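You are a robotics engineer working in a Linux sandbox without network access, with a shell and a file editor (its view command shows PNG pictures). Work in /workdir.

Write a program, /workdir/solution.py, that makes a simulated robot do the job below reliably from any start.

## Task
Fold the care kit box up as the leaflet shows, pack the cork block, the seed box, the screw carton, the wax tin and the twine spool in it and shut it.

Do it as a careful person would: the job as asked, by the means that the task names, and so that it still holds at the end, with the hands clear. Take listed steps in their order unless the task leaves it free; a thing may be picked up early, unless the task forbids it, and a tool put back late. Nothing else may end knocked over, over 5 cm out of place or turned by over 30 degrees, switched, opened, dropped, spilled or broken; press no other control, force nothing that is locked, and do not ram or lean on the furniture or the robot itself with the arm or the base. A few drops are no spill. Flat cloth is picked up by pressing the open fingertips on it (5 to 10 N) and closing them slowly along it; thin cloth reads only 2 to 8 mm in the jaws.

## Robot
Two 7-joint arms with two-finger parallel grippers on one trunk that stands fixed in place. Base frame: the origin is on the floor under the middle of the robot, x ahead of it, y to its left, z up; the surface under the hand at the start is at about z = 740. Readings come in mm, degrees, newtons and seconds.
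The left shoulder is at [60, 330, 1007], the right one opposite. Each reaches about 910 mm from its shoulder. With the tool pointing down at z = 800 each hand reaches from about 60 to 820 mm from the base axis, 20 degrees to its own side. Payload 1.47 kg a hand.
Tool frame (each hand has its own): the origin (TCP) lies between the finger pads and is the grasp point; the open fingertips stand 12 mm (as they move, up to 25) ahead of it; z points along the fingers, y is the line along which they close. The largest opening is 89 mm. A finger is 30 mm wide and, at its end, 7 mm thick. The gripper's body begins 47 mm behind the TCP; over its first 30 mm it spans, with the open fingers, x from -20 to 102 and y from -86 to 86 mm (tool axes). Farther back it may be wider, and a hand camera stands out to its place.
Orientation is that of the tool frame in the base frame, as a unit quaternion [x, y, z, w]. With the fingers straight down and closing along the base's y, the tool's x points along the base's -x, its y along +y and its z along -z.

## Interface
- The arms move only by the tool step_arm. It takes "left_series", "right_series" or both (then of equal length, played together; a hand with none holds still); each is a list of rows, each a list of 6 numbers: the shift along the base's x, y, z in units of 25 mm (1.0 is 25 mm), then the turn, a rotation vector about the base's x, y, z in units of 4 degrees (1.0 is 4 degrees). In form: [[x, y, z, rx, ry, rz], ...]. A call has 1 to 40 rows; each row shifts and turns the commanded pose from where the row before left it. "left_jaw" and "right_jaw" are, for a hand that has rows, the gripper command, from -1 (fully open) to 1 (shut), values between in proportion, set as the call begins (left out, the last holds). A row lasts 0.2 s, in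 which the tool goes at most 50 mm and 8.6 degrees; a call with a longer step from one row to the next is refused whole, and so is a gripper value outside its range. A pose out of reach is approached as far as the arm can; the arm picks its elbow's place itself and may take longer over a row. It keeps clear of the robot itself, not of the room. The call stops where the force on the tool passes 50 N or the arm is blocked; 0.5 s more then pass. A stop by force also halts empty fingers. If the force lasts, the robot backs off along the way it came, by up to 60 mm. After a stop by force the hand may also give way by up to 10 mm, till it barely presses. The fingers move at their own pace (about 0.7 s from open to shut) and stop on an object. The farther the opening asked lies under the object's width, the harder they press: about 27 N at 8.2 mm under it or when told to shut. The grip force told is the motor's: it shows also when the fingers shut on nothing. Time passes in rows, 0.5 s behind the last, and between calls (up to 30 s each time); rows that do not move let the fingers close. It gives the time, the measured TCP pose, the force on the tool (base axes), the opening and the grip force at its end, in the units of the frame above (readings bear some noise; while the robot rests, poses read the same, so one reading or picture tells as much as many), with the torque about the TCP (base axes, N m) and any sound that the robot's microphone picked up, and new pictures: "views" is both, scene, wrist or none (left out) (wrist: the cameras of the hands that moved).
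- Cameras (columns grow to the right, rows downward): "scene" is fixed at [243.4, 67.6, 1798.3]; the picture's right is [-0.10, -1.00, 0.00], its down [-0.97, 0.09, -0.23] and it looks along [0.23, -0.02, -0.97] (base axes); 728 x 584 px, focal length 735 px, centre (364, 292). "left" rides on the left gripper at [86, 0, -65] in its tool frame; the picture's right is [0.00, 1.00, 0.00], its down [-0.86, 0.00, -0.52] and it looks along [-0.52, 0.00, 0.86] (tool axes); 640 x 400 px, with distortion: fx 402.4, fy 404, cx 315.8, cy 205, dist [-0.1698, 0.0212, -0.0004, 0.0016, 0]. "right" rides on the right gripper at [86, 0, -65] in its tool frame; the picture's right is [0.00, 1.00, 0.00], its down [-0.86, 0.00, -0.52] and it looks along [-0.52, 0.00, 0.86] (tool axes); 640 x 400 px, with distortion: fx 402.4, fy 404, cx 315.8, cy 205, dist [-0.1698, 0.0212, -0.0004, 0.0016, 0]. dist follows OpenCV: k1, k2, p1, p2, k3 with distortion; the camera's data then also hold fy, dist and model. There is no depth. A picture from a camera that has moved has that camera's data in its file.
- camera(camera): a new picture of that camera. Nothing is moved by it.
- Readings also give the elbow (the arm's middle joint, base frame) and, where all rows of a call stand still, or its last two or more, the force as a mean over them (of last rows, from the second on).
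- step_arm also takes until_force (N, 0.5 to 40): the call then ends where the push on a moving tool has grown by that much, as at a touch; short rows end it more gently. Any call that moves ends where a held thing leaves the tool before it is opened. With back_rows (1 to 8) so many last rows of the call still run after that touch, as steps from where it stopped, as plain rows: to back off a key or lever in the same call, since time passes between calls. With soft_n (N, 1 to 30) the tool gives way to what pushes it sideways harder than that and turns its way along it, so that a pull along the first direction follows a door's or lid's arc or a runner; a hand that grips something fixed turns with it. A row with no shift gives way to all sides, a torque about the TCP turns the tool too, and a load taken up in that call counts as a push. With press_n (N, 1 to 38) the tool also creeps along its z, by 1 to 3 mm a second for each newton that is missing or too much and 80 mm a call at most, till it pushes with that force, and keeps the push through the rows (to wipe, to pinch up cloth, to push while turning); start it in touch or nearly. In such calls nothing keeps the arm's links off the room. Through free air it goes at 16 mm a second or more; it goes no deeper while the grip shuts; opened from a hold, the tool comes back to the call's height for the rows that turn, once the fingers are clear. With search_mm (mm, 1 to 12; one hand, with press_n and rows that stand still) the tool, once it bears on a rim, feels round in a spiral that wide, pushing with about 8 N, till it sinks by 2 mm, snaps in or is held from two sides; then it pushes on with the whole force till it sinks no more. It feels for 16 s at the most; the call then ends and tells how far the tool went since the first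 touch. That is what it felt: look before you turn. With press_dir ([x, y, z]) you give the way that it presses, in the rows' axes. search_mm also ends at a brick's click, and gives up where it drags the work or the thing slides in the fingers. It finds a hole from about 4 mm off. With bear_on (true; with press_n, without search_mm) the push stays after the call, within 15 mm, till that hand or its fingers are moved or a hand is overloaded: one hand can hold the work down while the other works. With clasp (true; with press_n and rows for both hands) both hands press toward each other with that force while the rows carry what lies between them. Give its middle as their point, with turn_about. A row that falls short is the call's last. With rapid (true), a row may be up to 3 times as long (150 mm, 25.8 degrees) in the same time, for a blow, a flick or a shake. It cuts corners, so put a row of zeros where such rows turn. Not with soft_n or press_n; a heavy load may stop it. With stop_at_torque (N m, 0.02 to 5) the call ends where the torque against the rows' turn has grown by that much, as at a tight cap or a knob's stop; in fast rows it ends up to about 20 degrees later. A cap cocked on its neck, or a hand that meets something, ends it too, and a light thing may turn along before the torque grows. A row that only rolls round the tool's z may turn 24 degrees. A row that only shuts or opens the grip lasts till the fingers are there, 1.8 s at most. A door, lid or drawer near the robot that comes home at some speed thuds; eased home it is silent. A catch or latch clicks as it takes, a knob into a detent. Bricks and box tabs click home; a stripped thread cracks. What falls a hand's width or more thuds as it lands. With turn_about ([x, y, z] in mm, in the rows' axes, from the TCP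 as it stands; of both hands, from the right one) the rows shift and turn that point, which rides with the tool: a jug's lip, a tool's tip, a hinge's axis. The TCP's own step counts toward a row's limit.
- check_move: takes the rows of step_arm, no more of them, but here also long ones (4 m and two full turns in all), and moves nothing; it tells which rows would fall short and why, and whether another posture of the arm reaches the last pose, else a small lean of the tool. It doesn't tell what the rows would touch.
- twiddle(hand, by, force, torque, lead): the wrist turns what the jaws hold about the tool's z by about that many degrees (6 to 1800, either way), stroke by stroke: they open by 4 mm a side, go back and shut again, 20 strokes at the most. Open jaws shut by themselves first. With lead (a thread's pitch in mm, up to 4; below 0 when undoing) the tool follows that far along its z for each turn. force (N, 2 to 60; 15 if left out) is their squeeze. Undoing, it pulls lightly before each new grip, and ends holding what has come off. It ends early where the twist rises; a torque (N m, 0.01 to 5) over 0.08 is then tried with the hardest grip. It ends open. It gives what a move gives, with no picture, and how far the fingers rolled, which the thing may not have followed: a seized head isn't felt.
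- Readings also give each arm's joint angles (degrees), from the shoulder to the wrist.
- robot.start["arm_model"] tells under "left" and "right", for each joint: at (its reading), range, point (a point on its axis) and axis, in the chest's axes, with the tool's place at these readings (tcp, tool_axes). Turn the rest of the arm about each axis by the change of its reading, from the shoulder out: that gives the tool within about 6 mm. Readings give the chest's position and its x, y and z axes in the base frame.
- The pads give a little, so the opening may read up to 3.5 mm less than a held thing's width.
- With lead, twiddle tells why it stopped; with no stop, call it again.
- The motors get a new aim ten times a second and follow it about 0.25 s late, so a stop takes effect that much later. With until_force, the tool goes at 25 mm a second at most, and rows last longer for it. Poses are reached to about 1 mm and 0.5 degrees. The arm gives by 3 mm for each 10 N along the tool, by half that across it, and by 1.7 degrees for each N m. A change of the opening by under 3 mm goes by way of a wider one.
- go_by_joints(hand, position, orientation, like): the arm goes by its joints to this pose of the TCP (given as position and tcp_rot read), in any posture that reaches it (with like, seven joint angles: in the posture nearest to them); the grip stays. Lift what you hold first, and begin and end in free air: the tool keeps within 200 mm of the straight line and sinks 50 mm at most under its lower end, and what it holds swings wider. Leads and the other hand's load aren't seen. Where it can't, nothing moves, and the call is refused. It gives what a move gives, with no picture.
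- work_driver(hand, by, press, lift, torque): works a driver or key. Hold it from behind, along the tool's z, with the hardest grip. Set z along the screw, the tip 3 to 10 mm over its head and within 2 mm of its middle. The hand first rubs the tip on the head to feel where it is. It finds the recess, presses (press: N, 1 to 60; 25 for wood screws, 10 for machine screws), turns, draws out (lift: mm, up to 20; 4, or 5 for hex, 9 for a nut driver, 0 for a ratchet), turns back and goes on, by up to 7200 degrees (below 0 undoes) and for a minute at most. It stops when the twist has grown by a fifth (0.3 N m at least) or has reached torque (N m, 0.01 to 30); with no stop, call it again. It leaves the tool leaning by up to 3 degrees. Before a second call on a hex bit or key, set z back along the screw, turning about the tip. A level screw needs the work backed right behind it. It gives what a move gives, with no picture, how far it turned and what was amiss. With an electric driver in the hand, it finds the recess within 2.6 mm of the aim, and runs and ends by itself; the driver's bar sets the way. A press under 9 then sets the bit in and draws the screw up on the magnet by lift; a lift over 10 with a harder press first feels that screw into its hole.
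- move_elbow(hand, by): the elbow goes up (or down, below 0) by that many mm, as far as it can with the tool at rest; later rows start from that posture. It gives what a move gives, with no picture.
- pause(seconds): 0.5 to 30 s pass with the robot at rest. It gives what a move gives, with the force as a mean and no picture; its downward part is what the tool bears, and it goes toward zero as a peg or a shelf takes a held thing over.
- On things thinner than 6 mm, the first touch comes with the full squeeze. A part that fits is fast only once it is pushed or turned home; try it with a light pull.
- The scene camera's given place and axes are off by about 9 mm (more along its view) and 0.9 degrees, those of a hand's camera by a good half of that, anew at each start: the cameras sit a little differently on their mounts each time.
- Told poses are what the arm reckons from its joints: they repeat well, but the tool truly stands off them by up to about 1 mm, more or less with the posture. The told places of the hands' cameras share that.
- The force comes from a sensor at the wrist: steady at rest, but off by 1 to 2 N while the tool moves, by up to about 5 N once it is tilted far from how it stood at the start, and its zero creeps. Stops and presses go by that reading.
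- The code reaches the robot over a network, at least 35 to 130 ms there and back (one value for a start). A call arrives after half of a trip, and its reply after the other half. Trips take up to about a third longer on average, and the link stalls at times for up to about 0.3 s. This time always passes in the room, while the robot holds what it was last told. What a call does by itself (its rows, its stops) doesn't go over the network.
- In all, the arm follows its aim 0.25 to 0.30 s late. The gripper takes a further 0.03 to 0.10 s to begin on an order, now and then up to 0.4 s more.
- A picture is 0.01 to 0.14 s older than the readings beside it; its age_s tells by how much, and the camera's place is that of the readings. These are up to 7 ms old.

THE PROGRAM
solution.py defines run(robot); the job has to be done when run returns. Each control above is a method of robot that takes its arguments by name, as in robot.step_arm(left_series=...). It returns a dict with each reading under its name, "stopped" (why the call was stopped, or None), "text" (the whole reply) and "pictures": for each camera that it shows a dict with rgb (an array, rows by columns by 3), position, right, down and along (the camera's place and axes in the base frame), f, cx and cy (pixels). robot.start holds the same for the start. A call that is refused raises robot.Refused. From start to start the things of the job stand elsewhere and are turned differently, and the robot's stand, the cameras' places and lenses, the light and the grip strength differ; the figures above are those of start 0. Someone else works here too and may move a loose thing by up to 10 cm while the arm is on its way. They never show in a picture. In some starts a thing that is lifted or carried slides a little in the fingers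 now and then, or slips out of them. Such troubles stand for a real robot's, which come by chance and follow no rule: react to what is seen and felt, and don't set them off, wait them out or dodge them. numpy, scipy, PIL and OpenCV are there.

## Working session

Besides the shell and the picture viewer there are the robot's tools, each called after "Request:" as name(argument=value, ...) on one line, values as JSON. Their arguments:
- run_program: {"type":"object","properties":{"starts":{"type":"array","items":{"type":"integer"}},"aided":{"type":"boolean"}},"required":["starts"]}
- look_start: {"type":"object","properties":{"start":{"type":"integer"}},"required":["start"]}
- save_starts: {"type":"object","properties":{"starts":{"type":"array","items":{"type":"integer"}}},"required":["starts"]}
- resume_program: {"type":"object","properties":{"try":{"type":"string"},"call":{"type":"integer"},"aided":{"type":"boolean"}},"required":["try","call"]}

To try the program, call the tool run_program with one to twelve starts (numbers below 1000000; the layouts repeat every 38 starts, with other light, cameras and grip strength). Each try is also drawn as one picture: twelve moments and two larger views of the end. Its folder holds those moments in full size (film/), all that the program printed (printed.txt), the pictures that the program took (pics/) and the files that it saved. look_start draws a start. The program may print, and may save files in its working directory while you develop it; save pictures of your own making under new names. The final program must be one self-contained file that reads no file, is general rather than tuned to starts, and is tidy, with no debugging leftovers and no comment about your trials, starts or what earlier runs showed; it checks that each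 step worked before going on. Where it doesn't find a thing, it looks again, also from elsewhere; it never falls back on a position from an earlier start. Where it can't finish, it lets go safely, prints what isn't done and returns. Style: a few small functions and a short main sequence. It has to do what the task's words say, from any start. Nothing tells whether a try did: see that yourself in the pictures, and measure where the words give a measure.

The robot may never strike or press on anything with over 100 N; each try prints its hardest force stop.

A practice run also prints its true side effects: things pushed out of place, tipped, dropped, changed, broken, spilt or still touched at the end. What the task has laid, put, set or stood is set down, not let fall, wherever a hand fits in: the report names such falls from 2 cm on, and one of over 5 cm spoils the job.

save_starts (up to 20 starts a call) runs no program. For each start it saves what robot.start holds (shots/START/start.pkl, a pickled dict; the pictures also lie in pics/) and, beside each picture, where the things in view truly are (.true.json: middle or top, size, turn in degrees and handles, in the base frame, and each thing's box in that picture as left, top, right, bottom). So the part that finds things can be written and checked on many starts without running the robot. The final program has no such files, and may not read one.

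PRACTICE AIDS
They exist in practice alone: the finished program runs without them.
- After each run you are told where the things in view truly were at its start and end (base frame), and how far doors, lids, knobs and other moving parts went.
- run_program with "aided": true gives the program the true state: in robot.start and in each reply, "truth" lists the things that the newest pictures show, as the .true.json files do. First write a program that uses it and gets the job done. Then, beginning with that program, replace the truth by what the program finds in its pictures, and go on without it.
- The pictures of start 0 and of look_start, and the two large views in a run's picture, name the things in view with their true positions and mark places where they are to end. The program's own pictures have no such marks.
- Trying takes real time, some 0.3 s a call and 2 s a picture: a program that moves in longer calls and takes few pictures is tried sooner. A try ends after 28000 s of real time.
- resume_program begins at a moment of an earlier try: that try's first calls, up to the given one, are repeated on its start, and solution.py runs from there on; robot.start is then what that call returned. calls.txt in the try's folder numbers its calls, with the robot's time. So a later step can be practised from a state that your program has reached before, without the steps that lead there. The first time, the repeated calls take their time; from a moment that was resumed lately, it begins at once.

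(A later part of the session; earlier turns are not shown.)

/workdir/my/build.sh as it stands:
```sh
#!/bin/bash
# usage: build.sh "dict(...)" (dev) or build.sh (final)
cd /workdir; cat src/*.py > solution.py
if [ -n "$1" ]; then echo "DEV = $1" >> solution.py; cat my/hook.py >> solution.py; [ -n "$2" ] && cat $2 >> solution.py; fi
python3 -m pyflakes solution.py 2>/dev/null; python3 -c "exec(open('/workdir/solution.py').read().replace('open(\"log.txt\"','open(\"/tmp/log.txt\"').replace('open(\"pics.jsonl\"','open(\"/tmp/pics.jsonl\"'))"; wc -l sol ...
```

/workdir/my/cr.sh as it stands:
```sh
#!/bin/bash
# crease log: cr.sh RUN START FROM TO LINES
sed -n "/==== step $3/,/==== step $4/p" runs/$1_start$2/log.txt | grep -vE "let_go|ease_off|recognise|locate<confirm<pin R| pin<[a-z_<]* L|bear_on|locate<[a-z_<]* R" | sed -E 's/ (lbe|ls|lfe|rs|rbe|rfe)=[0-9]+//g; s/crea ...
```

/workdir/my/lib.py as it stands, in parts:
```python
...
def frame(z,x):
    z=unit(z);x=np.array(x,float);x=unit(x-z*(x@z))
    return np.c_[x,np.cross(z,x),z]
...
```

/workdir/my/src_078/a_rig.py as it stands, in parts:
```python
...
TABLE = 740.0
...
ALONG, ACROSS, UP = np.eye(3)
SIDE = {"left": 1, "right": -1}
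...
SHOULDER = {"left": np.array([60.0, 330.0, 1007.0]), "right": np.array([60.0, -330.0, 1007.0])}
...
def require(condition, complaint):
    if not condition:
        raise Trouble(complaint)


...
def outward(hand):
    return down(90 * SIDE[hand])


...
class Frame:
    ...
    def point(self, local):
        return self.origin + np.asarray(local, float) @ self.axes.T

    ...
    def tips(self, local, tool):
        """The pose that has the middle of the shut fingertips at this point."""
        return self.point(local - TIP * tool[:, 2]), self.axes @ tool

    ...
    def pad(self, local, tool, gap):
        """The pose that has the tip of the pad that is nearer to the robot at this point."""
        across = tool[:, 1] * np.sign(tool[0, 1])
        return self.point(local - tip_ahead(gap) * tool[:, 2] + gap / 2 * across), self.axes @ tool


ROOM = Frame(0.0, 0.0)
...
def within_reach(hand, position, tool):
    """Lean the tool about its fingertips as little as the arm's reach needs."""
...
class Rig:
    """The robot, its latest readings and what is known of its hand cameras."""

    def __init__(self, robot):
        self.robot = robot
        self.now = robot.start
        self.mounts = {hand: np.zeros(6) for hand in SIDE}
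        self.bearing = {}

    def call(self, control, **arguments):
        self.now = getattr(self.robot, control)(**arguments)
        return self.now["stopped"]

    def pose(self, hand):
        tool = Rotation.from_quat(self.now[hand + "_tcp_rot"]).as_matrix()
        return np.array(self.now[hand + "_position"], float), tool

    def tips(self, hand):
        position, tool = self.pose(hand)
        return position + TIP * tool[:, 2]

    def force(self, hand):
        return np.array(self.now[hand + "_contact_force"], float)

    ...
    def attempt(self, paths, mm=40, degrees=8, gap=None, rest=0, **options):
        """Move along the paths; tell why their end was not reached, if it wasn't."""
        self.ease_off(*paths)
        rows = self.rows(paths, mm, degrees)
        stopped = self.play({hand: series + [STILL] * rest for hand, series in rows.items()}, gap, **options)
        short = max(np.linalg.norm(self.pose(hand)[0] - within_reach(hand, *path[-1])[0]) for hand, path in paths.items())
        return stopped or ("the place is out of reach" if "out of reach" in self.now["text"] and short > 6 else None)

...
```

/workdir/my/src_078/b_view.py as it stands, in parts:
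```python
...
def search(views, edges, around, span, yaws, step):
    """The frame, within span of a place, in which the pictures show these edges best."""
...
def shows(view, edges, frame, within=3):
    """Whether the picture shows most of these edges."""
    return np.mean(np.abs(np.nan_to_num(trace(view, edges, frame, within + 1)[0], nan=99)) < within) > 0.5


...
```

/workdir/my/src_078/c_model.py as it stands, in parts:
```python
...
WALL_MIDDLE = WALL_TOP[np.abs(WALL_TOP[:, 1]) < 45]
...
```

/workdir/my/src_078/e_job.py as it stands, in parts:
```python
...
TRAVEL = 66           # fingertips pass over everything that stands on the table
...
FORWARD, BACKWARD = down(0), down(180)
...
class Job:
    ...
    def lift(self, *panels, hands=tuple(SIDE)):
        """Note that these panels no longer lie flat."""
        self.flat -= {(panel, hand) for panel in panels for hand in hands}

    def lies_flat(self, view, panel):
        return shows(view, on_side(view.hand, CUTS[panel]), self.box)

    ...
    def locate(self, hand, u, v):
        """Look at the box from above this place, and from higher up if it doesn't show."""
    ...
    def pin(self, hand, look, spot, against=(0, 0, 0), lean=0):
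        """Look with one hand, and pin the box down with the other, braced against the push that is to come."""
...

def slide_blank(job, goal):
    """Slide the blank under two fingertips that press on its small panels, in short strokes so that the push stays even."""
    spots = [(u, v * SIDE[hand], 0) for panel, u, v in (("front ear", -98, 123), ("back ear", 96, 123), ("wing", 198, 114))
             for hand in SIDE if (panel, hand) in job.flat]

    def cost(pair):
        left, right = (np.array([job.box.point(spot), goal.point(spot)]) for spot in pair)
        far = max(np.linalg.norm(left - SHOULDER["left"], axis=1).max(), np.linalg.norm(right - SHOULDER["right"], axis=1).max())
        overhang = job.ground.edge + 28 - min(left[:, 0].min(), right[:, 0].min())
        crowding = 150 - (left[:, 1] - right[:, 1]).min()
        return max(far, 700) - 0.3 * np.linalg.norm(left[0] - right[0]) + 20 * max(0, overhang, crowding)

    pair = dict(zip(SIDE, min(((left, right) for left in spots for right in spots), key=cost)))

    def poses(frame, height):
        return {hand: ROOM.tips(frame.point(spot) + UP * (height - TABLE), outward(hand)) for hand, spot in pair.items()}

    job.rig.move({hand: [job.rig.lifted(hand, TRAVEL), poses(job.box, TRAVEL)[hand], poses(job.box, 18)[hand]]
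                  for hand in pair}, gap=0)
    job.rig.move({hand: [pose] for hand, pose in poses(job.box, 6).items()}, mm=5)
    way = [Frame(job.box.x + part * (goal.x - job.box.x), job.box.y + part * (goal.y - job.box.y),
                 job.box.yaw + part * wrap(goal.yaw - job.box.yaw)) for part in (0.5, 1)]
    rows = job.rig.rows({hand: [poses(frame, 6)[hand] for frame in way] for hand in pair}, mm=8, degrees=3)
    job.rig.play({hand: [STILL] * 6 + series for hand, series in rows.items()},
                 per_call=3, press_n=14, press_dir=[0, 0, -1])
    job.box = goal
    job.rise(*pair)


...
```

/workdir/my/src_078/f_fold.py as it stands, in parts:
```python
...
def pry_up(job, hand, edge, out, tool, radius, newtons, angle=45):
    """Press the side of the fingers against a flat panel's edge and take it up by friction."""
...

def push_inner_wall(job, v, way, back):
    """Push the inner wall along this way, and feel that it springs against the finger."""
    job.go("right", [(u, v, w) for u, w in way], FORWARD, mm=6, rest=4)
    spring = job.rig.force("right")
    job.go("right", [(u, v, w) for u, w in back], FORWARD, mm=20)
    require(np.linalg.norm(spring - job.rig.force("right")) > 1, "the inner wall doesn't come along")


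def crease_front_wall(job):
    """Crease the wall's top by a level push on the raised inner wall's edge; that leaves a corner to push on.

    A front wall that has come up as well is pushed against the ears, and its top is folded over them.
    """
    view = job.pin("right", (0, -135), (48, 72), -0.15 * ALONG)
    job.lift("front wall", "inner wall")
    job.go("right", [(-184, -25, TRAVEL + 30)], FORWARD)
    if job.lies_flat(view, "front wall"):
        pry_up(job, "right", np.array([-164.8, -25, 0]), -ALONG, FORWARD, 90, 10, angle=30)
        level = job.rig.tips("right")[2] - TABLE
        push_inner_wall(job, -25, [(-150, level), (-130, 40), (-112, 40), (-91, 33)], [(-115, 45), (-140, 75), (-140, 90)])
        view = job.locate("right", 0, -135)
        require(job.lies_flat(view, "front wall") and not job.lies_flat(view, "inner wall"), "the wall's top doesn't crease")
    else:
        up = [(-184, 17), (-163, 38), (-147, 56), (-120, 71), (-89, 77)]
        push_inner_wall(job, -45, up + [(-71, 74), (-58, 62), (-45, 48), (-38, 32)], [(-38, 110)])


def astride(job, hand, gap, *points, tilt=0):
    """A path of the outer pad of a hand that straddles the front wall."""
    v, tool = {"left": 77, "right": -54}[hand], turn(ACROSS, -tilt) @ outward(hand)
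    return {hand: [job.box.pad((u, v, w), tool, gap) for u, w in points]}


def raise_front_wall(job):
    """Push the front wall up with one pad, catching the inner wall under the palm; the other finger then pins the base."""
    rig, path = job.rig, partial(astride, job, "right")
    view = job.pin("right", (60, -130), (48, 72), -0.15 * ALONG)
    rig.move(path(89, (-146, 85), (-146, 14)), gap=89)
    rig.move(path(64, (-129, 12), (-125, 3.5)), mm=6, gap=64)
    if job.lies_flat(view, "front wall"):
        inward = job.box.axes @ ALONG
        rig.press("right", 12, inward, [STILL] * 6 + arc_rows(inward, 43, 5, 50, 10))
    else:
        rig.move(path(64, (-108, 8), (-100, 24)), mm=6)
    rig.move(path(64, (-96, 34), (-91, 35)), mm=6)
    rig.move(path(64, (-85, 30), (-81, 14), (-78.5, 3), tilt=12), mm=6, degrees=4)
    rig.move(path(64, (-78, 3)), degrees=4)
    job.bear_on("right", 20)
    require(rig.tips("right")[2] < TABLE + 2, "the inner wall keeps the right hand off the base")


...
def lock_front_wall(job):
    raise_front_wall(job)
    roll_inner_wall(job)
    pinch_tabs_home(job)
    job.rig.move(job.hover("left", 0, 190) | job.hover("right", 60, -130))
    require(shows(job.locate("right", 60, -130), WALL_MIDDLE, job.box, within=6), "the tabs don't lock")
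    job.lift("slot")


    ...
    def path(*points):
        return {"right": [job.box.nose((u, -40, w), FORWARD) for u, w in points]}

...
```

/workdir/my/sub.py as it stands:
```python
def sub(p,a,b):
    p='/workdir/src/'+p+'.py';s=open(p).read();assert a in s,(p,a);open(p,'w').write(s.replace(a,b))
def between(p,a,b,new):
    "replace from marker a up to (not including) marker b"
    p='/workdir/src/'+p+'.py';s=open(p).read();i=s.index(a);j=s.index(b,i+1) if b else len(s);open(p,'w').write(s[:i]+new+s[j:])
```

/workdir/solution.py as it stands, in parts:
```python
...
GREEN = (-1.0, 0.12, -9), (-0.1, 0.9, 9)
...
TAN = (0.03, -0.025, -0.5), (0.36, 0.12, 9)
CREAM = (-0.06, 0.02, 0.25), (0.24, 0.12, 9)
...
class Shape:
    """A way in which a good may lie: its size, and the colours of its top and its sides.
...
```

```bash
cd /workdir && n=$(grep -n "TROUBLE" runs/078_start175/log.txt | head -1 | cut -d: -f1); sed -n "$((n-10)),$((n+85))p" runs/078_start175/log.txt | grep -E "spot|pick|TROUBLE|draw" | cut -c1-170
```

```text
   spot wax tin True q1.03 err [ 0. -1.  0.] floor 12.0 shape 0 true [505.0, 238.0, 763.0] 0
   spot screw carton True q0.99 err [ 0. -1.  1.] floor 12.0 shape 0 true [600.0, 417.0, 765.0] 0
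   spot seed box True q0.97 err [ 0. -1.  2.] floor 12.0 shape 0 true [504.0, 418.0, 762.0] 0
   spot cork block True q0.85 err [ 3. -1.  1.] floor 12.0 shape 0 true [553.0, 329.0, 763.0] 0
   spot cork block True q0.81 err [ 1.5 -2.   1. ] floor 12.0 shape 0 true [553.0, 329.0, 763.0] 0
307 t564 pick<pack L [ 82.5 467.2  57.9] F[-0.1 -0.7  0.4] g49.9
308 t566 pick<pack L [ 83.2 466.9  32.7] F[-0.3 -0.   1.5] g49.9 !! stopped in row 8 (left hand): the force on the tool changed by as much as was asked; the commanded pos
TROUBLE Trouble("the fingers don't get round the cork block") pick<pack
   spot cork block True q0.83 err [ 1. -1.  2.] floor 12.0 shape 0 true [576.0, 284.0, 763.0] 0
   spot cork block True q0.83 err [ 1.5 -1.5 -1. ] floor 12.0 shape 0 true [576.0, 284.0, 763.0] 0
320 t583 pick<pack L [105.5 424.   57.2] F[-0.2 -0.4  0.1] g43.2
321 t585 pick<pack L [105.2 423.6  31.4] F[-0.4 -0.6 -0.1] g43.2 !! stopped in row 7 (left hand): the force on the tool changed by as much as was asked; the commanded pos
TROUBLE Trouble("the fingers don't get round the cork block") pick<pack
   spot cork block True q0.83 err [ 0. -1.  1.] floor 12.0 shape 0 true [576.0, 284.0, 763.0] 0
   spot cork block True q0.92 err [ 1.  -1.5  0. ] floor 12.0 shape 0 true [576.0, 284.0, 763.0] 0
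336 t614 draw_clear<pack L [102.5 425.2  66.5] F[-0.2 -0.8  0.1] g0.0 j3=146
337 t617 draw_clear<pack L [102.7 425.   33.7] F[-0.1 -0.7  0.4] g0.0 j3=141 !! stopped in row 13 (left hand): the force on the tool changed by as much as was asked; the 
338 t620 press<draw_clear<pack L [ 63.5 447.8  33.4] F[ 1.9 -2.3  6. ] g0.0 j3=136
TROUBLE Trouble("the cork block can't be gripped where it lies") pack
   spot cork block True q0.92 err [ 0. -2.  0.] floor 12.0 shape 0 true [556.0, 299.0, 763.0] 0
   spot cork block True q0.92 err [ 2. -1.  1.] floor 12.0 shape 0 true [556.0, 299.0, 763.0] 0
353 t652 pick<pack L [ 85.4 439.4  57.5] F[ 0.2 -0.2  0.3] g49.9 j3=138
354 t655 pick<pack L [ 84.8 437.9  14. ] F[-0.3 -0.6 -0.1] g49.9 j3=142
355 t657 grip<pick<pack L [ 85.  437.9  15.2] F[-0.2 -0.6  0.3] g34.1 j3=142
356 t658 carry<pick<pack L [ 85.7 438.5  57.2] F[ 0.  -0.4  0. ] g34.1 j3=138
   spot cork block True q0.89 err [ 1.  -1.5  0. ] floor 2.7 shape 0 true [449.0, -197.0, 754.0] 0
   spot seed box True q0.99 err [2.5 1.  0. ] floor 12.0 shape 0 true [504.0, 418.0, 762.0] 0
375 t699 pick<pack L [ 34.  561.   57.8] F[-0.4 -0.4  0.2] g51.5 j3=124
376 t702 pick<pack L [ 33.8 558.7  13.9] F[-0.2 -0.1  0.3] g51.5 j3=132
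377 t704 grip<pick<pack L [ 34.  558.8  14.1] F[ 0.  -0.5  0.2] g35.1 j3=132
378 t705 carry<pick<pack L [ 33.6 559.6  57.4] F[-0.2 -0.8 -0.3] g35.1 j3=124
```

```bash
cd /workdir && cat > my/clicks.py <<'E'
import glob,re,sys,collections
C=collections.Counter()
for d in sorted(glob.glob('runs/0[67]*_start*')):
    try: L=open(d+'/log.txt').read()
    except: continue
    m=re.search(r'==== step \d+ locking the front wall(.*?)(==== step|\Z)',L,re.S)
    if not m: continue
    s=m.group(1)
    heard=[(re.search(r't\d+ (\w+)',l).group(1),re.search(r'heard:? ?([a-z, ]*)',l).group(1)) for l in s.split('\n') if 'heard' in l]
    sh=re.findall(r'shows (\w+ \d+/14)',s)
    n=sum(h[1].count('click') for h in heard)
    key=(n,tuple(sh),s.count('TROUBLE'))
    C[key]+=1
    if key!=(2,('True 14/14',),0): print(d[5:],heard,sh,s.count('TROUBLE'))
print(C)
E
python3 my/clicks.py | cut -c1-260
```

```text
067_start13 [('pinch_tabs_home', 'click, click')] ['True 14/14'] 2
073_start125 [] [] 8
073_start133 [('pinch_tabs_home', 'click, click')] ['True 14/14'] 2
077_start11 [] [] 4
077_start46 [] ['True 8/14'] 0
077_start62 [] [] 4
077_start85 [] ['True 14/14'] 0
078_start164 [] ['True 14/14'] 0
078_start86 [] ['True 14/14'] 2
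Counter({(2, ('True 14/14',), 0): 58, (2, ('True 14/14',), 2): 2, (0, (), 4): 2, (0, ('True 14/14',), 0): 2, (0, (), 8): 1, (0, ('True 8/14',), 0): 1, (0, ('True 14/14',), 2): 1})
```

```bash
cd /workdir && grep -n "heard" runs/078_start164/log.txt | cut -c1-200; my/cr.sh 078 164 6 9 70; echo; grep -n "heard" runs/077_start85/log.txt | cut -c1-200; grep -E "PIC" runs/077_start85/log.txt | tail -1 | cut -c1-200
```

```text
223:175 t302 locate<confirm<pin L [150.6 133.9 145.8] F[-0.  -0.2  0.2] g0.0 !! heard: click, click
==== step 6 creasing the front wall after call 112 t 195.1 12:54:17
116 box 466.0 -243.0 -1.0
120 box 466.0 -243.0 -1.0
121 cfw R [-184.2 -25.7 96.2] F[-0.4 -0.3 -0.1]
 shows True 5/5
DROPPED crease crease steep -> 
122 cfw R [-184.4 -24. 18.2] F[-0.8 -0.3 0.1]
123 cfw R [-183.7 -25.9 -0.7] F[-0.4 -0.3 -0.1]
124 press<pry_up R [-150.5 -25.9 65.3] F[-3.1 -1.7 -0.2]
125 push_inner_wall<cfw R [-93.4 -25. 40.8] F[-18.4 -3.6 24.2]
126 push_inner_wall<cfw R [-136.7 -24.9 82.7] F[-0.5 -0.5 0. ]
128 box 467.0 -244.0 0.0 fw=23
 shows True 3/5
 shows False 3/17
==== step 7 locking the front wall after call 128 t 224.5 12:55:29
132 box 467.0 -244.0 0.0 fw=23
136 box 467.0 -244.0 0.0 fw=23
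137 raise_front_wall R [-100.6 -53.9 1.8] F[-0.4 -0.4 0. ] g88.8
138 raise_front_wall R [-93.2 -54.3 -1.8] F[-0.6 -0.9 1.8] g64.0
 shows True 3/5
139 press<raise_front_wall R [-57.1 -54.1 24.6] F[-3.7 -1.2 -2.1] g64.0
140 raise_front_wall R [-58.1 -53.5 31. ] F[-3.7 0.6 0.2] g64.5
141 raise_front_wall R [-46.1 -54.2 11.4] F[-8.4 -2.3 15.1] g67.6
142 raise_front_wall R [-43. -53.9 -3.4] F[-5.9 -2.4 11.1] g65.5
145 locate<roll_inner_wall L [ 58.8 130.5 143.8] F[0.3 0. 0.1]
146 look<locate<roll_inner_wall PIC left box 467.0 -244.0 0.0 fw=88 iw=6 wt=62
147 roll_inner_wall L [-67.3 100. 100.2] F[ 0.1 0.1 -0.1] g50.4
148 roll_inner_wall L [-66.2 77.5 71.4] F[ 0.3 0.3 -0.1] g50.4
149 roll_inner_wall L [-68.8 76.9 3.7] F[1.9 0.6 5.4] g51.2
150 roll_inner_wall L [-63.6 76.7 4. ] F[3.1 0.2 5.2] g26.9
151 roll_inner_wall L [-66.3 76.7 4. ] F[0.1 0.7 6.6] g19.9
153 pinch_tabs_home R [-65.7 -54.1 3.4] F[-0.2 -0.3 -0.2] g25.6
154 pinch_tabs_home L [-68.8 76.6 4. ] F[ 1.9 -0.9 -0.7] g9.2 R [-68.8 -54.4 3.3] F[-2. -0. 1.3] g9.2
155 pinch_tabs_home L [-70.3 76.9 4. ] F[ 1.9 -1.2 -0.1] g9.2 R [-70.7 -54.4 3.9] F[-2.2 0.4 -0.2] g9.2
156 pinch_tabs_home L [-71.2 76.4 4.1] F[ 0.1 -0.1 0. ] g35.3 R [-70.7 -54.3 3.9] F[-0.1 -0.4 0. ] g35.3
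157 rise<pinch_tabs_home L [-71.5 76.8 65.5] F[0.1 0.1 0.4] g35.3 R [-70.6 -54.3 65.8] F[-0.1 -0.2 -0.3] g35.3
158 lock_front_wall L [ 0. 189.9 145.8] F[ 0.2 0. -0.5] g35.3 R [ 60. -129.7 146.2] F[ 0.1 -0.6 -0.1] g35.3
160 look<locate PIC right box 468.0 -244.0 0.0 wt=78
 shows True 14/14
==== step 8 squaring the left back ear after call 160 t 276.5 12:57:54
161 slide_tray<place_for_lid R [ 19.7 -200.5 146.2] F[-0.4 -0.6 0. ]
162 grip_front_wall<slide_tray<place_for_lid L [-70.3 69.5 66.3] F[ 0.5 -0.2 0.6] g35.3
163 grip_front_wall<slide_tray<place_for_lid L [-71.6 70.3 19.4] F[ 0.1 -0.4 0.6] g35.3
164 grip<grip_front_wall<slide_tray L [-71.6 70.5 19.3] F[0.1 0.1 0. ] g9.7
165 slide_tray<place_for_lid L [-139.7 78.8 19.5] F[ 0.2 -0. 0.3] g9.7 R [ -49.5 -191.8 146. ] F[-0.1 -0.3 -0.2]
166 grip<release_front_wall<slide_tray L [-70.9 70.3 19.5] F[ 0. -0.2 -0.2] g34.4
167 release_front_wall<slide_tray<place_for_lid L [-20.2 190.6 146.3] F[0.2 0.1 0.7] g34.4
169 box 400.0 -236.0 0.0 wt=80 iw=99 fw=89
171 locate<confirm<pin L [150.3 135.7 144.9] F[ 0.2 -0.1 0.2]
172 look<locate<confirm PIC left box 400.0 -236.0 0.0
173 pin<square_ear R [180.8 -47.4 8.4] F[ 0.1 -0.7 0.2]
175 locate<confirm<pin L [150.6 133.9 145.8] F[-0. -0.2 0.2] !! heard: click, click
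176 look<locate<confirm PIC left box 400.0 -236.0 0.0
177 sweep_ear<square_ear L [111.9 84.9 18.2] F[ 0.4 -0. 0. ]
178 sweep_ear<square_ear L [39.4 75.1 17.6] F[-0. -0.6 0.1]
179 sweep_ear<square_ear L [91.6 73.8 66.8] F[-0. -0.4 0.4]
180 locate<square_ear L [148.8 133.7 144.8] F[-0.7 -0.7 -0.8]
181 look<locate<square_ear PIC left box 400.0 -236.0 0.0
 shows True 5/5
==== step 9 squaring the right back ear after call 181 t 312.6 12:59:14

174 look<locate<lock_front_wall PIC right box 499.0 -147.0 4.0 rbe=84 rs=88 ls=88 lbe=83 lfe=90 rfe=90 wt=75
```

```bash
cd /workdir && cat src/*.py > /tmp/all.py && awk 'length>120{print FILENAME":"FNR": "length}' src/*.py; grep -h "heard" runs/07[38]_start*/log.txt | sed -E 's/^[0-9]+ t[0-9]+ ([a-z_]+).*heard:? ?(.*)/\1 \2/' | sort | uniq -c; cat my/sub.py; ls runs | tail -5; grep -m1 -B0 -A0 click runs/078_start51/calls.txt | cut -c1-300
```

```text
src/a_rig.py:215: 122
src/e_job.py:122: 124
src/e_job.py:123: 123
src/e_job.py:128: 129
src/e_job.py:136: 121
src/f_fold.py:108: 123
src/f_fold.py:110: 125
src/f_fold.py:123: 123
src/g_goods.py:70: 121
src/g_goods.py:85: 121
src/g_goods.py:162: 121
      1 locate click, click
     13 pinch_tabs_home click, click
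def sub(p,a,b):
    p='/workdir/src/'+p+'.py';s=open(p).read();assert a in s,(p,a);open(p,'w').write(s.replace(a,b))
def between(p,a,b,new):
    "replace from marker a up to (not including) marker b"
    p='/workdir/src/'+p+'.py';s=open(p).read();i=s.index(a);j=s.index(b,i+1) if b else len(s);open(p,'w').write(s[:i]+new+s[j:])
078_start175
078_start177
078_start196
078_start51
078_start86
```

```bash
cd /workdir && cat > /tmp/e.py <<'E'
import sys; sys.path.insert(0,'my')
from sub import *
sub('a_rig','''        self.bearing = {}

    def call(self, control, **arguments):
        self.now = getattr(self.robot, control)(**arguments)
''','''        self.bearing = {}
        self.clicks = 0

    def call(self, control, **arguments):
        self.now = getattr(self.robot, control)(**arguments)
        self.clicks += self.now["text"].count("click")
''')
sub('a_rig','"""The robot, its latest readings and what is known of its hand cameras."""','"""The robot, its latest readings, its hand cameras\' mounts, its lasting pushes and the clicks it has heard."""')
sub('a_rig','''        short = max(np.linalg.norm(self.pose(hand)[0] - within_reach(hand, *path[-1])[0]) for hand, path in paths.items())
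''','''        short = max(np.linalg.norm(self.pose(hand)[0] - within_reach(hand, *paths[hand][-1])[0]) for hand in paths)
''')
between('e_job','def slide_blank','    def poses(frame, height)','''def sliding_spots(job, goal):
    """A spot on the blank's small panels for each hand: far apart, over the table and in reach all the way."""
    panels = {"front ear": (-98, 123), "back ear": (96, 123), "wing": (198, 114)}
    spots = [(u, v * SIDE[hand], 0) for panel, (u, v) in panels.items() for hand in SIDE if (panel, hand) in job.flat]

    def cost(pair):
        left, right = (np.array([job.box.point(spot), goal.point(spot)]) for spot in pair)
        far = np.linalg.norm([left - SHOULDER["left"], right - SHOULDER["right"]], axis=2).max()
        overhang = job.ground.edge + 28 - min(left[:, 0].min(), right[:, 0].min())
        crowding = 150 - (left[:, 1] - right[:, 1]).min()
        return max(far, 700) - 0.3 * np.linalg.norm(left[0] - right[0]) + 20 * max(0, overhang, crowding)

    return dict(zip(SIDE, min(((left, right) for left in spots for right in spots), key=cost)))


def slide_blank(job, goal):
    """Slide the blank under the fingertips of both hands, in short strokes so that their push stays even."""
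    pair = sliding_spots(job, goal)

''')
sub('e_job','''        return {hand: ROOM.tips(frame.point(spot) + UP * (height - TABLE), outward(hand)) for hand, spot in pair.items()}
''','''        return {hand: ROOM.tips(frame.point(pair[hand]) + UP * (height - TABLE), outward(hand)) for hand in pair}
''')
between('f_fold','def push_inner_wall','def astride','''def crease_front_wall(job):
    """Crease the wall's top by a level push on the raised inner wall's edge; that leaves a corner to push on."""
    def go(*points, **options):
        job.go("right", [(u, -25, w) for u, w in points], FORWARD, **options)

    view = job.pin("right", (0, -135), (48, 72), -0.15 * ALONG)
    require(job.lies_flat(view, "front wall"), "the front wall has come up uncreased")
    job.lift("front wall", "inner wall")
    go((-184, TRAVEL + 30))
    pry_up(job, "right", np.array([-164.8, -25, 0]), -ALONG, FORWARD, 90, 10, angle=30)
    go((-150, job.rig.tips("right")[2] - TABLE), (-130, 40), (-112, 40), (-91, 33), mm=6, rest=4)
    spring = job.rig.force("right")
    go((-115, 45), (-140, 75), (-140, 90), mm=20)
    require(np.linalg.norm(spring - job.rig.force("right")) > 1, "the inner wall doesn't come along")
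    view = job.locate("right", 0, -135)
    require(job.lies_flat(view, "front wall") and not job.lies_flat(view, "inner wall"), "the wall doesn't crease")


''')
sub('f_fold','''"""Push the front wall up with one pad, catching the inner wall under the palm; the other finger then pins the base."""''','''"""Push the front wall up with one pad, catch the inner wall under the palm, pin the base with the other pad."""''')
sub('f_fold','''    require(shows(job.locate("right", 60, -130), WALL_MIDDLE, job.box, within=6), "the tabs don't lock")
''','''    require(shows(job.locate("right", 60, -130), WALL_MIDDLE, job.box, within=6), "the front wall doesn't stay up")
    require(job.rig.clicks >= 2, "the tabs don't click home")
''')
E
python3 /tmp/e.py; awk 'length>120{print FILENAME":"FNR": "$0}' src/*.py
```

```text
src/g_goods.py:70:          ("twine spool", (40, 55), Shape((38, 38, 30), [TAN, CREAM], [GREEN]), Shape((36, 25, 37), [GREEN], rolls=True))]
src/g_goods.py:85:     near, far = sorted(frame.point(shape.ends + floor * UP), key=lambda end: np.linalg.norm(end.mean(0) - view.position))
src/g_goods.py:162:     """Look with the left hand for all goods that are in doubt; the spool comes first, as in glare it is like the tin."""
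```

```bash
cd /workdir && cat > /tmp/e.py <<'E'
import sys; sys.path.insert(0,'my')
from sub import *
sub('g_goods','''Shape((38, 38, 30), [TAN, CREAM], [GREEN]), Shape((36, 25, 37), [GREEN], rolls=True))]''','''Shape((38, 38, 30), [TAN, CREAM], [GREEN]),
          Shape((36, 25, 37), [GREEN], rolls=True))]''')
sub('g_goods','''    near, far = sorted(frame.point(shape.ends + floor * UP), key=lambda end: np.linalg.norm(end.mean(0) - view.position))
''','''    ends = frame.point(shape.ends + floor * UP)
    near, far = sorted(ends, key=lambda end: np.linalg.norm(end.mean(0) - view.position))
''')
sub('g_goods','''"""Look with the left hand for all goods that are in doubt; the spool comes first, as in glare it is like the tin."""''','''"""Look with the left hand for the goods that are in doubt, the spool first: in glare it is like the tin."""''')
E
python3 /tmp/e.py; awk 'length>120{print FILENAME":"FNR": "$0}' src/*.py
for d in runs/07[2-8]_start*; do sed -n '/creasing the front wall/,/locking the front/p' $d/log.txt | grep shows | tr '\n' ' ' | sed -E 's/ +shows//g'; echo; done | sort | uniq -c
cat > my/x_crease1.py <<'E'


# dev: stop after the lock
E
my/build.sh "dict(tries=4,resume=('078_start164',7),until=8)"
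```

```text
      2 
      2  False 1/17 
      1  False 3/17 
      2  False 5/17 
      3  False 6/17 
      1  True 17/17 False 1/5 False 0/17 False 1/5 False 1/17 False 1/5 False 0/17 False 1/5 
      1  True 17/17 False 1/5 False 1/17 False 1/5 False 0/17 False 1/5 False 0/17 False 1/5 
      1  True 17/17 False 2/17 True 5/5 False 5/17 
      1  True 17/17 False 2/5 False 0/17 False 2/5 False 1/17 False 2/5 False 1/17 False 1/5 
      1  True 17/17 False 4/17 False 1/5 False 1/17 False 1/5 False 3/17 False 1/5 False 2/17 False 1/5 False 2/17 False 1/5 False 1/17 False 1/5 False 1/17 False 1/5 
      1  True 17/17 False 5/17 False 2/5 False 0/17 False 1/5 False 0/17 False 1/5 False 1/17 False 1/5 False 0/17 False 1/5 False 0/17 False 1/5 False 1/17 False 1/5 
      1  True 17/17 True 17/17 True 5/5 False 3/17 
      2  True 17/17 True 17/17 True 5/5 False 5/17 
      1  True 17/17 True 17/17 True 5/5 False 6/17 
      1  True 17/17 True 5/5 False 2/17 
      1  True 17/17 True 5/5 False 3/17 
      2  True 17/17 True 5/5 False 5/17 
      2  True 17/17 True 5/5 False 6/17 
      1  True 5/5 False 1/5 False 1/5 False 0/5 False 1/5 
      1  True 5/5 True 3/5 False 3/17 
      1  True 5/5 True 5/5 False 0/17 
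      1  True 5/5 True 5/5 False 2/17 
      1  True 5/5 True 5/5 False 5/17 
      1  True 5/5 True 5/5 False 6/17 
      2  True 5/5 True 5/5 False 8/17 
1637 solution.pysed: can't read runs/076_start62/log.txt: No such file or directory
```

Request:
resume_program(try="078_start164", call=128, aided=true)

```text
start 164: the program ran to its end; ended at 364 s after 85 calls; force stops 0; side effects: kit lid is still touched; picture: runs/079_start164/film.png
truly, at the start (base frame, mm): care kit box middle [464.0, -236.0, 741.0], turned -106.0 degrees; cork block middle [522.0, 90.0, 763.0], turned -1.0 degrees; care kit box inside top [466.0, -236.0, 743.0], turned -106.0 degrees; seed box middle [480.0, 183.0, 762.0], turned 0.0 degrees; screw carton middle [576.0, 175.0, 765.0], turned -9.0 degrees; wax tin middle [469.0, 3.0, 763.0], turned -4.0 degrees; twine spool middle [564.0, -3.0, 767.0], turned -4.0 degrees; goods board middle [522.0, 88.0, 746.0], turned -4.0 degrees; care kit box front wall middle [372.0, -209.0, 741.0], turned to -0.0 degrees (shut 90.0, open 0.0); care kit box wall top middle [348.0, -202.0, 741.0], turned to -0.0 degrees (shut 90.0, open 0.0); care kit box left front ear middle [404.0, -91.0, 741.0], turned to -0.0 degrees (shut 90.0, open 0.0); care kit box inner wall middle [325.0, -196.0, 741.0], turned to -0.0 degrees (shut 90.0, open 0.0); care kit box left side middle [498.0, -118.0, 741.0], turned to 0.0 degrees (shut 90.0, open 0.0); care kit box back wall middle [556.0, -263.0, 741.0], turned to -0.0 degrees (shut 90.0, open 0.0); care kit box right front ear middle [336.0, -327.0, 741.0], turned to -0.0 degrees (shut 90.0, open 0.0); care kit box right side middle [430.0, -354.0, 741.0], turned to 0.0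 degrees (shut 90.0, open 0.0)
truly, at the end (base frame, mm): care kit box middle [400.0, -236.0, 742.0], turned -90.0 degrees; care kit box inside top [401.0, -236.0, 743.0], turned -90.0 degrees; seed box middle [480.0, 183.0, 762.0], turned 0.0 degrees; screw carton middle [576.0, 175.0, 765.0], turned -9.0 degrees; wax tin middle [469.0, 3.0, 763.0], turned -4.0 degrees; twine spool middle [564.0, -3.0, 767.0], turned -4.0 degrees; care kit box lid middle [586.0, -235.0, 741.0], turned to 0.1 degrees (shut 90.0, open 0.0); care kit box right lid wing middle [589.0, -348.0, 742.0], turned to 0.5 degrees (shut 90.0, open 0.0); care kit box back wall middle [495.0, -235.0, 741.0], turned to -0.2 degrees (shut 90.0, open 0.0); care kit box lid flap middle [672.0, -234.0, 741.0], turned to 0.2 degrees (shut 90.0, open 0.0); care kit box right back ear middle [474.0, -313.0, 763.0], turned to 82.8 degrees (shut 90.0, open 0.0); care kit box left lid wing middle [588.0, -121.0, 741.0], turned to 0.1 degrees (shut 90.0, open 0.0); care kit box left back ear middle [468.0, -158.0, 764.0], turned to 93.6 degrees (shut 90.0, open 0.0); care kit box right side middle [400.0, -338.0, 763.0], turned to 88.7 degrees (shut 90.0, open 0.0); care kit box left side middle [399.0, -134.0, 763.0], turned to 88.7 degrees (shut 90.0, open 0.0); care kit box inner wall middle [332.0, -236.0, 764.0], turned to 96.6 degrees (shut 90.0, open 0.0)
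truly, parts that move: care kit box front wall turns from 90 (shut) to 0 (open) degrees: -0 at the start, -0 to 90.1 on the way, 89.4 at the end; care kit box wall top turns from 90 (shut) to 0 (open) degrees: -0 at the start, -0 to 110.5 on the way, 82.4 at the end; care kit box left front ear turns from 90 (shut) to 0 (open) degrees: -0 at the start, -22.4 to 150.4 on the way, 89.5 at the end; care kit box inner wall turns from 90 (shut) to 0 (open) degrees: -0 at the start, -0 to 109.4 on the way, 96.6 at the end; care kit box left side turns from 90 (shut) to 0 (open) degrees: 0 at the start, -0.1 to 144 on the way, 88.7 at the end; care kit box back wall turns from 90 (shut) to 0 (open) degrees: -0 at the start, -0.2 to 0.4 on the way, -0.2 at the end; care kit box right front ear turns from 90 (shut) to 0 (open) degrees: -0 at the start, -21.8 to 150.9 on the way, 89.5 at the end; care kit box right side turns from 90 (shut) to 0 (open) degrees: 0 at the start, 0 to 143.9 on the way, 88.7 at the end
The box is folded, packed and shut.
```

```bash
cd /workdir && sed -n '/lock_front_wall L/,$p' runs/079_start164/log.txt | grep -vE "ease_off|recognise|locate<confirm<pin R| pin<[a-z_<]* L" | sed -E 's/ (lbe|ls|lfe|rs|rbe|rfe)=[0-9]+//g; s/<lock_front_wall//; s/ g0.0//; s/ +/ /g' | cut -c1-150 | head -60
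```

```text
131 look<locate<confirm PIC right box 459.0 -239.0 0.0 fw=22
133 t231 bear_on<bear_on<pin L [45.6 74. 2.2] F[ 2.4 1.8 36.5]
135 look<locate<confirm PIC right box 459.0 -239.0 0.0 fw=22
136 t235 raise_front_wall R [-101.8 -54.1 1.1] F[-0.4 -0.1 0. ] g88.8
137 t237 raise_front_wall R [-92.9 -54.1 -1. ] F[-1. -0.6 0.6] g64.0
 shows True 3/5
138 t241 press<raise_front_wall R [-58.2 -54.7 25.3] F[-3.8 -0.9 -1.8] g64.5
139 t242 raise_front_wall R [-59.1 -54.1 30.4] F[-3.5 -1.1 -1.5] g64.0
140 t244 raise_front_wall R [-44.4 -54.3 5.9] F[-4.1 -0.8 1.5] g64.9
141 t246 raise_front_wall R [-45.3 -53.4 -1.7] F[-4.1 -0.3 2.2] g64.5
142 t248 bear_on<bear_on<raise_front_wall R [-42.9 -53.3 -4.7] F[-3. -1.7 21.3] g67.2
144 t252 locate<roll_inner_wall L [ 60.1 129.8 143. ] F[ 0.6 -0.2 0. ]
145 look<locate<roll_inner_wall PIC left box 459.0 -239.0 0.0 fw=88 iw=6 wt=62
146 t254 roll_inner_wall L [-67.1 100.5 100.1] F[0.6 0.3 0.3] g50.0
147 t254 roll_inner_wall L [-66.8 76.7 72.7] F[ 0.5 -0.4 -0.1] g50.0
148 t259 roll_inner_wall L [-69.6 75.6 2.9] F[ 1.9 -0.1 5.5] g51.2
149 t260 roll_inner_wall L [-63.6 76.7 4.2] F[ 3.5 -0.9 5.5] g26.9
150 t261 roll_inner_wall L [-69.7 76.8 3.4] F[-1.4 1.2 7.4] g9.2
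152 t265 pinch_tabs_home R [-66.4 -54.1 4.3] F[-0.3 -0.4 0. ] g26.0
153 t266 pinch_tabs_home L [-68.3 77.1 3.5] F[ 1.7 -0.6 -1.1] g9.2 R [-68.9 -53.6 3.8] F[-1.8 0.4 0.8] g9.2
154 t267 pinch_tabs_home L [-69.8 77.3 4.2] F[ 2.8 -0.5 -2.3] g9.2 R [-70.5 -53.8 4.2] F[-2.7 0.2 1.5] g9.2
155 t271 pinch_tabs_home L [-69.8 76.8 5.1] F[ 0.3 -0.1 0. ] g35.3 R [-70.3 -53.9 4.3] F[-0.2 -0.4 -0.1] g35.3
156 t272 rise<pinch_tabs_home L [-71.2 77.3 66.3] F[ 0. 0. -0.1] g35.3 R [-70.4 -54.5 65.9] F[-0.1 -0.4 -0.1] g35.3
157 t274 lock_front_wall L [ -0.3 189. 145.8] F[ 0.1 -0.4 -0.6] g35.3 R [ 60.4 -129.4 145.9] F[-0.3 -0.3 -0.1] g35.3
158 t276 locate R [ 59.3 -130.4 145.7] F[-0.4 -0.4 -0.1]
159 look<locate PIC right box 459.0 -239.0 0.0
 shows True 14/14
TROUBLE Trouble("the tabs don't click home") lock_front_wall
160 t277 let_go<let_go R [ 59.5 -129.3 196.4] F[-0.2 -0.2 -0.2]
161 t278 let_go<let_go L [ 1.2 190.2 196.3] F[-0.1 -0.2 -0.5] g35.3
164 look<locate<confirm PIC right box 459.0 -239.0 0.0 wt=78 iw=101 fw=90
166 t287 bear_on<bear_on<pin L [46.3 73.8 2. ] F[ 3. 0.8 34.8]
168 look<locate<confirm PIC right box 459.0 -239.0 0.0 iw=100 wt=79 fw=89
169 t290 raise_front_wall R [-101.5 -54.5 1.4] F[-0.3 -0.2 0. ] g88.8
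170 t292 raise_front_wall R [-93. -54.1 -1. ] F[-0.3 -0.1 -0.1] g63.6 !! heard: click, click
 shows False 0/5
171 t294 raise_front_wall R [-68.1 -54.1 18.3] F[-0.3 -0.2 -0.3] g63.6
172 t295 raise_front_wall R [-58.5 -54.2 28.9] F[-0.2 -0.4 -0.2] g63.6
173 t297 raise_front_wall R [-46.3 -53.6 4.4] F[ 0.1 -0.5 -0.5] g63.6
174 t299 raise_front_wall R [-46.8 -54. -1.7] F[-0.9 0.4 2.1] g64.0
175 t301 bear_on<bear_on<raise_front_wall R [-44.2 -54.1 -4.2] F[ 0.4 -1.3 20. ] g65.9
177 t305 locate<roll_inner_wall L [ 59.9 130.3 142.5] F[ 0.2 -0.2 0.4]
178 look<locate<roll_inner_wall PIC left box 459.0 -239.0 0.0 iw=99 fw=89 wt=80
179 t306 roll_inner_wall L [-67. 100.2 101. ] F[0.5 0.1 0.2] g50.4
180 t307 roll_inner_wall L [-66.8 76.6 72.5] F[ 0.2 0.3 -0.5] g50.4
181 t312 roll_inner_wall L [-71.7 76.9 0.9] F[-0. -0.6 2.5] g50.4
182 t313 roll_inner_wall L [-64.8 77. 3.3] F[ 0.4 -0.9 3.3] g26.5
183 t314 roll_inner_wall L [-70.1 76.8 3.5] F[-4.5 3. 2.7] g9.2
185 t317 pinch_tabs_home R [-65.5 -54.1 3.4] F[-0.3 -0.2 0.2] g26.0
186 t318 pinch_tabs_home L [-68.7 76.7 3.5] F[ 1.6 0.5 -0.4] g9.2 R [-68.7 -54. 3.2] F[-2.2 -0.4 0.5] g9.2
187 t320 pinch_tabs_home L [-70.3 76.8 4.6] F[ 2.5 -1.5 -0.5] g9.2 R [-70.1 -53.5 4.4] F[-2.6 1.3 0.1] g9.2
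188 t322 pinch_tabs_home L [-70.9 78. 5.1] F[ 0.3 -0.2 0.1] g35.3 R [-70.1 -53.8 4.6] F[-0.1 -0.4 -0.3] g35.3
189 t324 rise<pinch_tabs_home L [-70.3 77.3 65.8] F[0. 0.3 0.1] g35.3 R [-69.8 -54.2 66.4] F[-0.5 -0.1 -0.3] g35.3
190 t325 lock_front_wall L [ -1.2 190.5 145.9] F[-0.3 -0.2 0.7] g35.3 R [ 59.6 -130.1 145.5] F[-0.5 -0.2 -0.3] g35.3
191 t327 locate R [ 59.9 -130.1 145.4] F[-0.5 -0.5 -0.2]
192 look<locate PIC right box 461.0 -239.0 0.0 wt=82
 shows True 14/14
==== step 8 squaring the left back ear after call 192 t 326.8 13:29:49
193 t328 slide_tray<place_for_lid R [ 19.6 -200.6 147.1] F[-0.2 -0.6 0. ]
194 t330 grip_front_wall<slide_tray<place_for_lid L [-70. 70.2 66.3] F[ 0.3 -0.1 0.2] g35.3
```

```bash
cd /workdir && cp -r src my/src_080 && my/build.sh "dict(tries=8)"
```

```text
1637 solution.py
```

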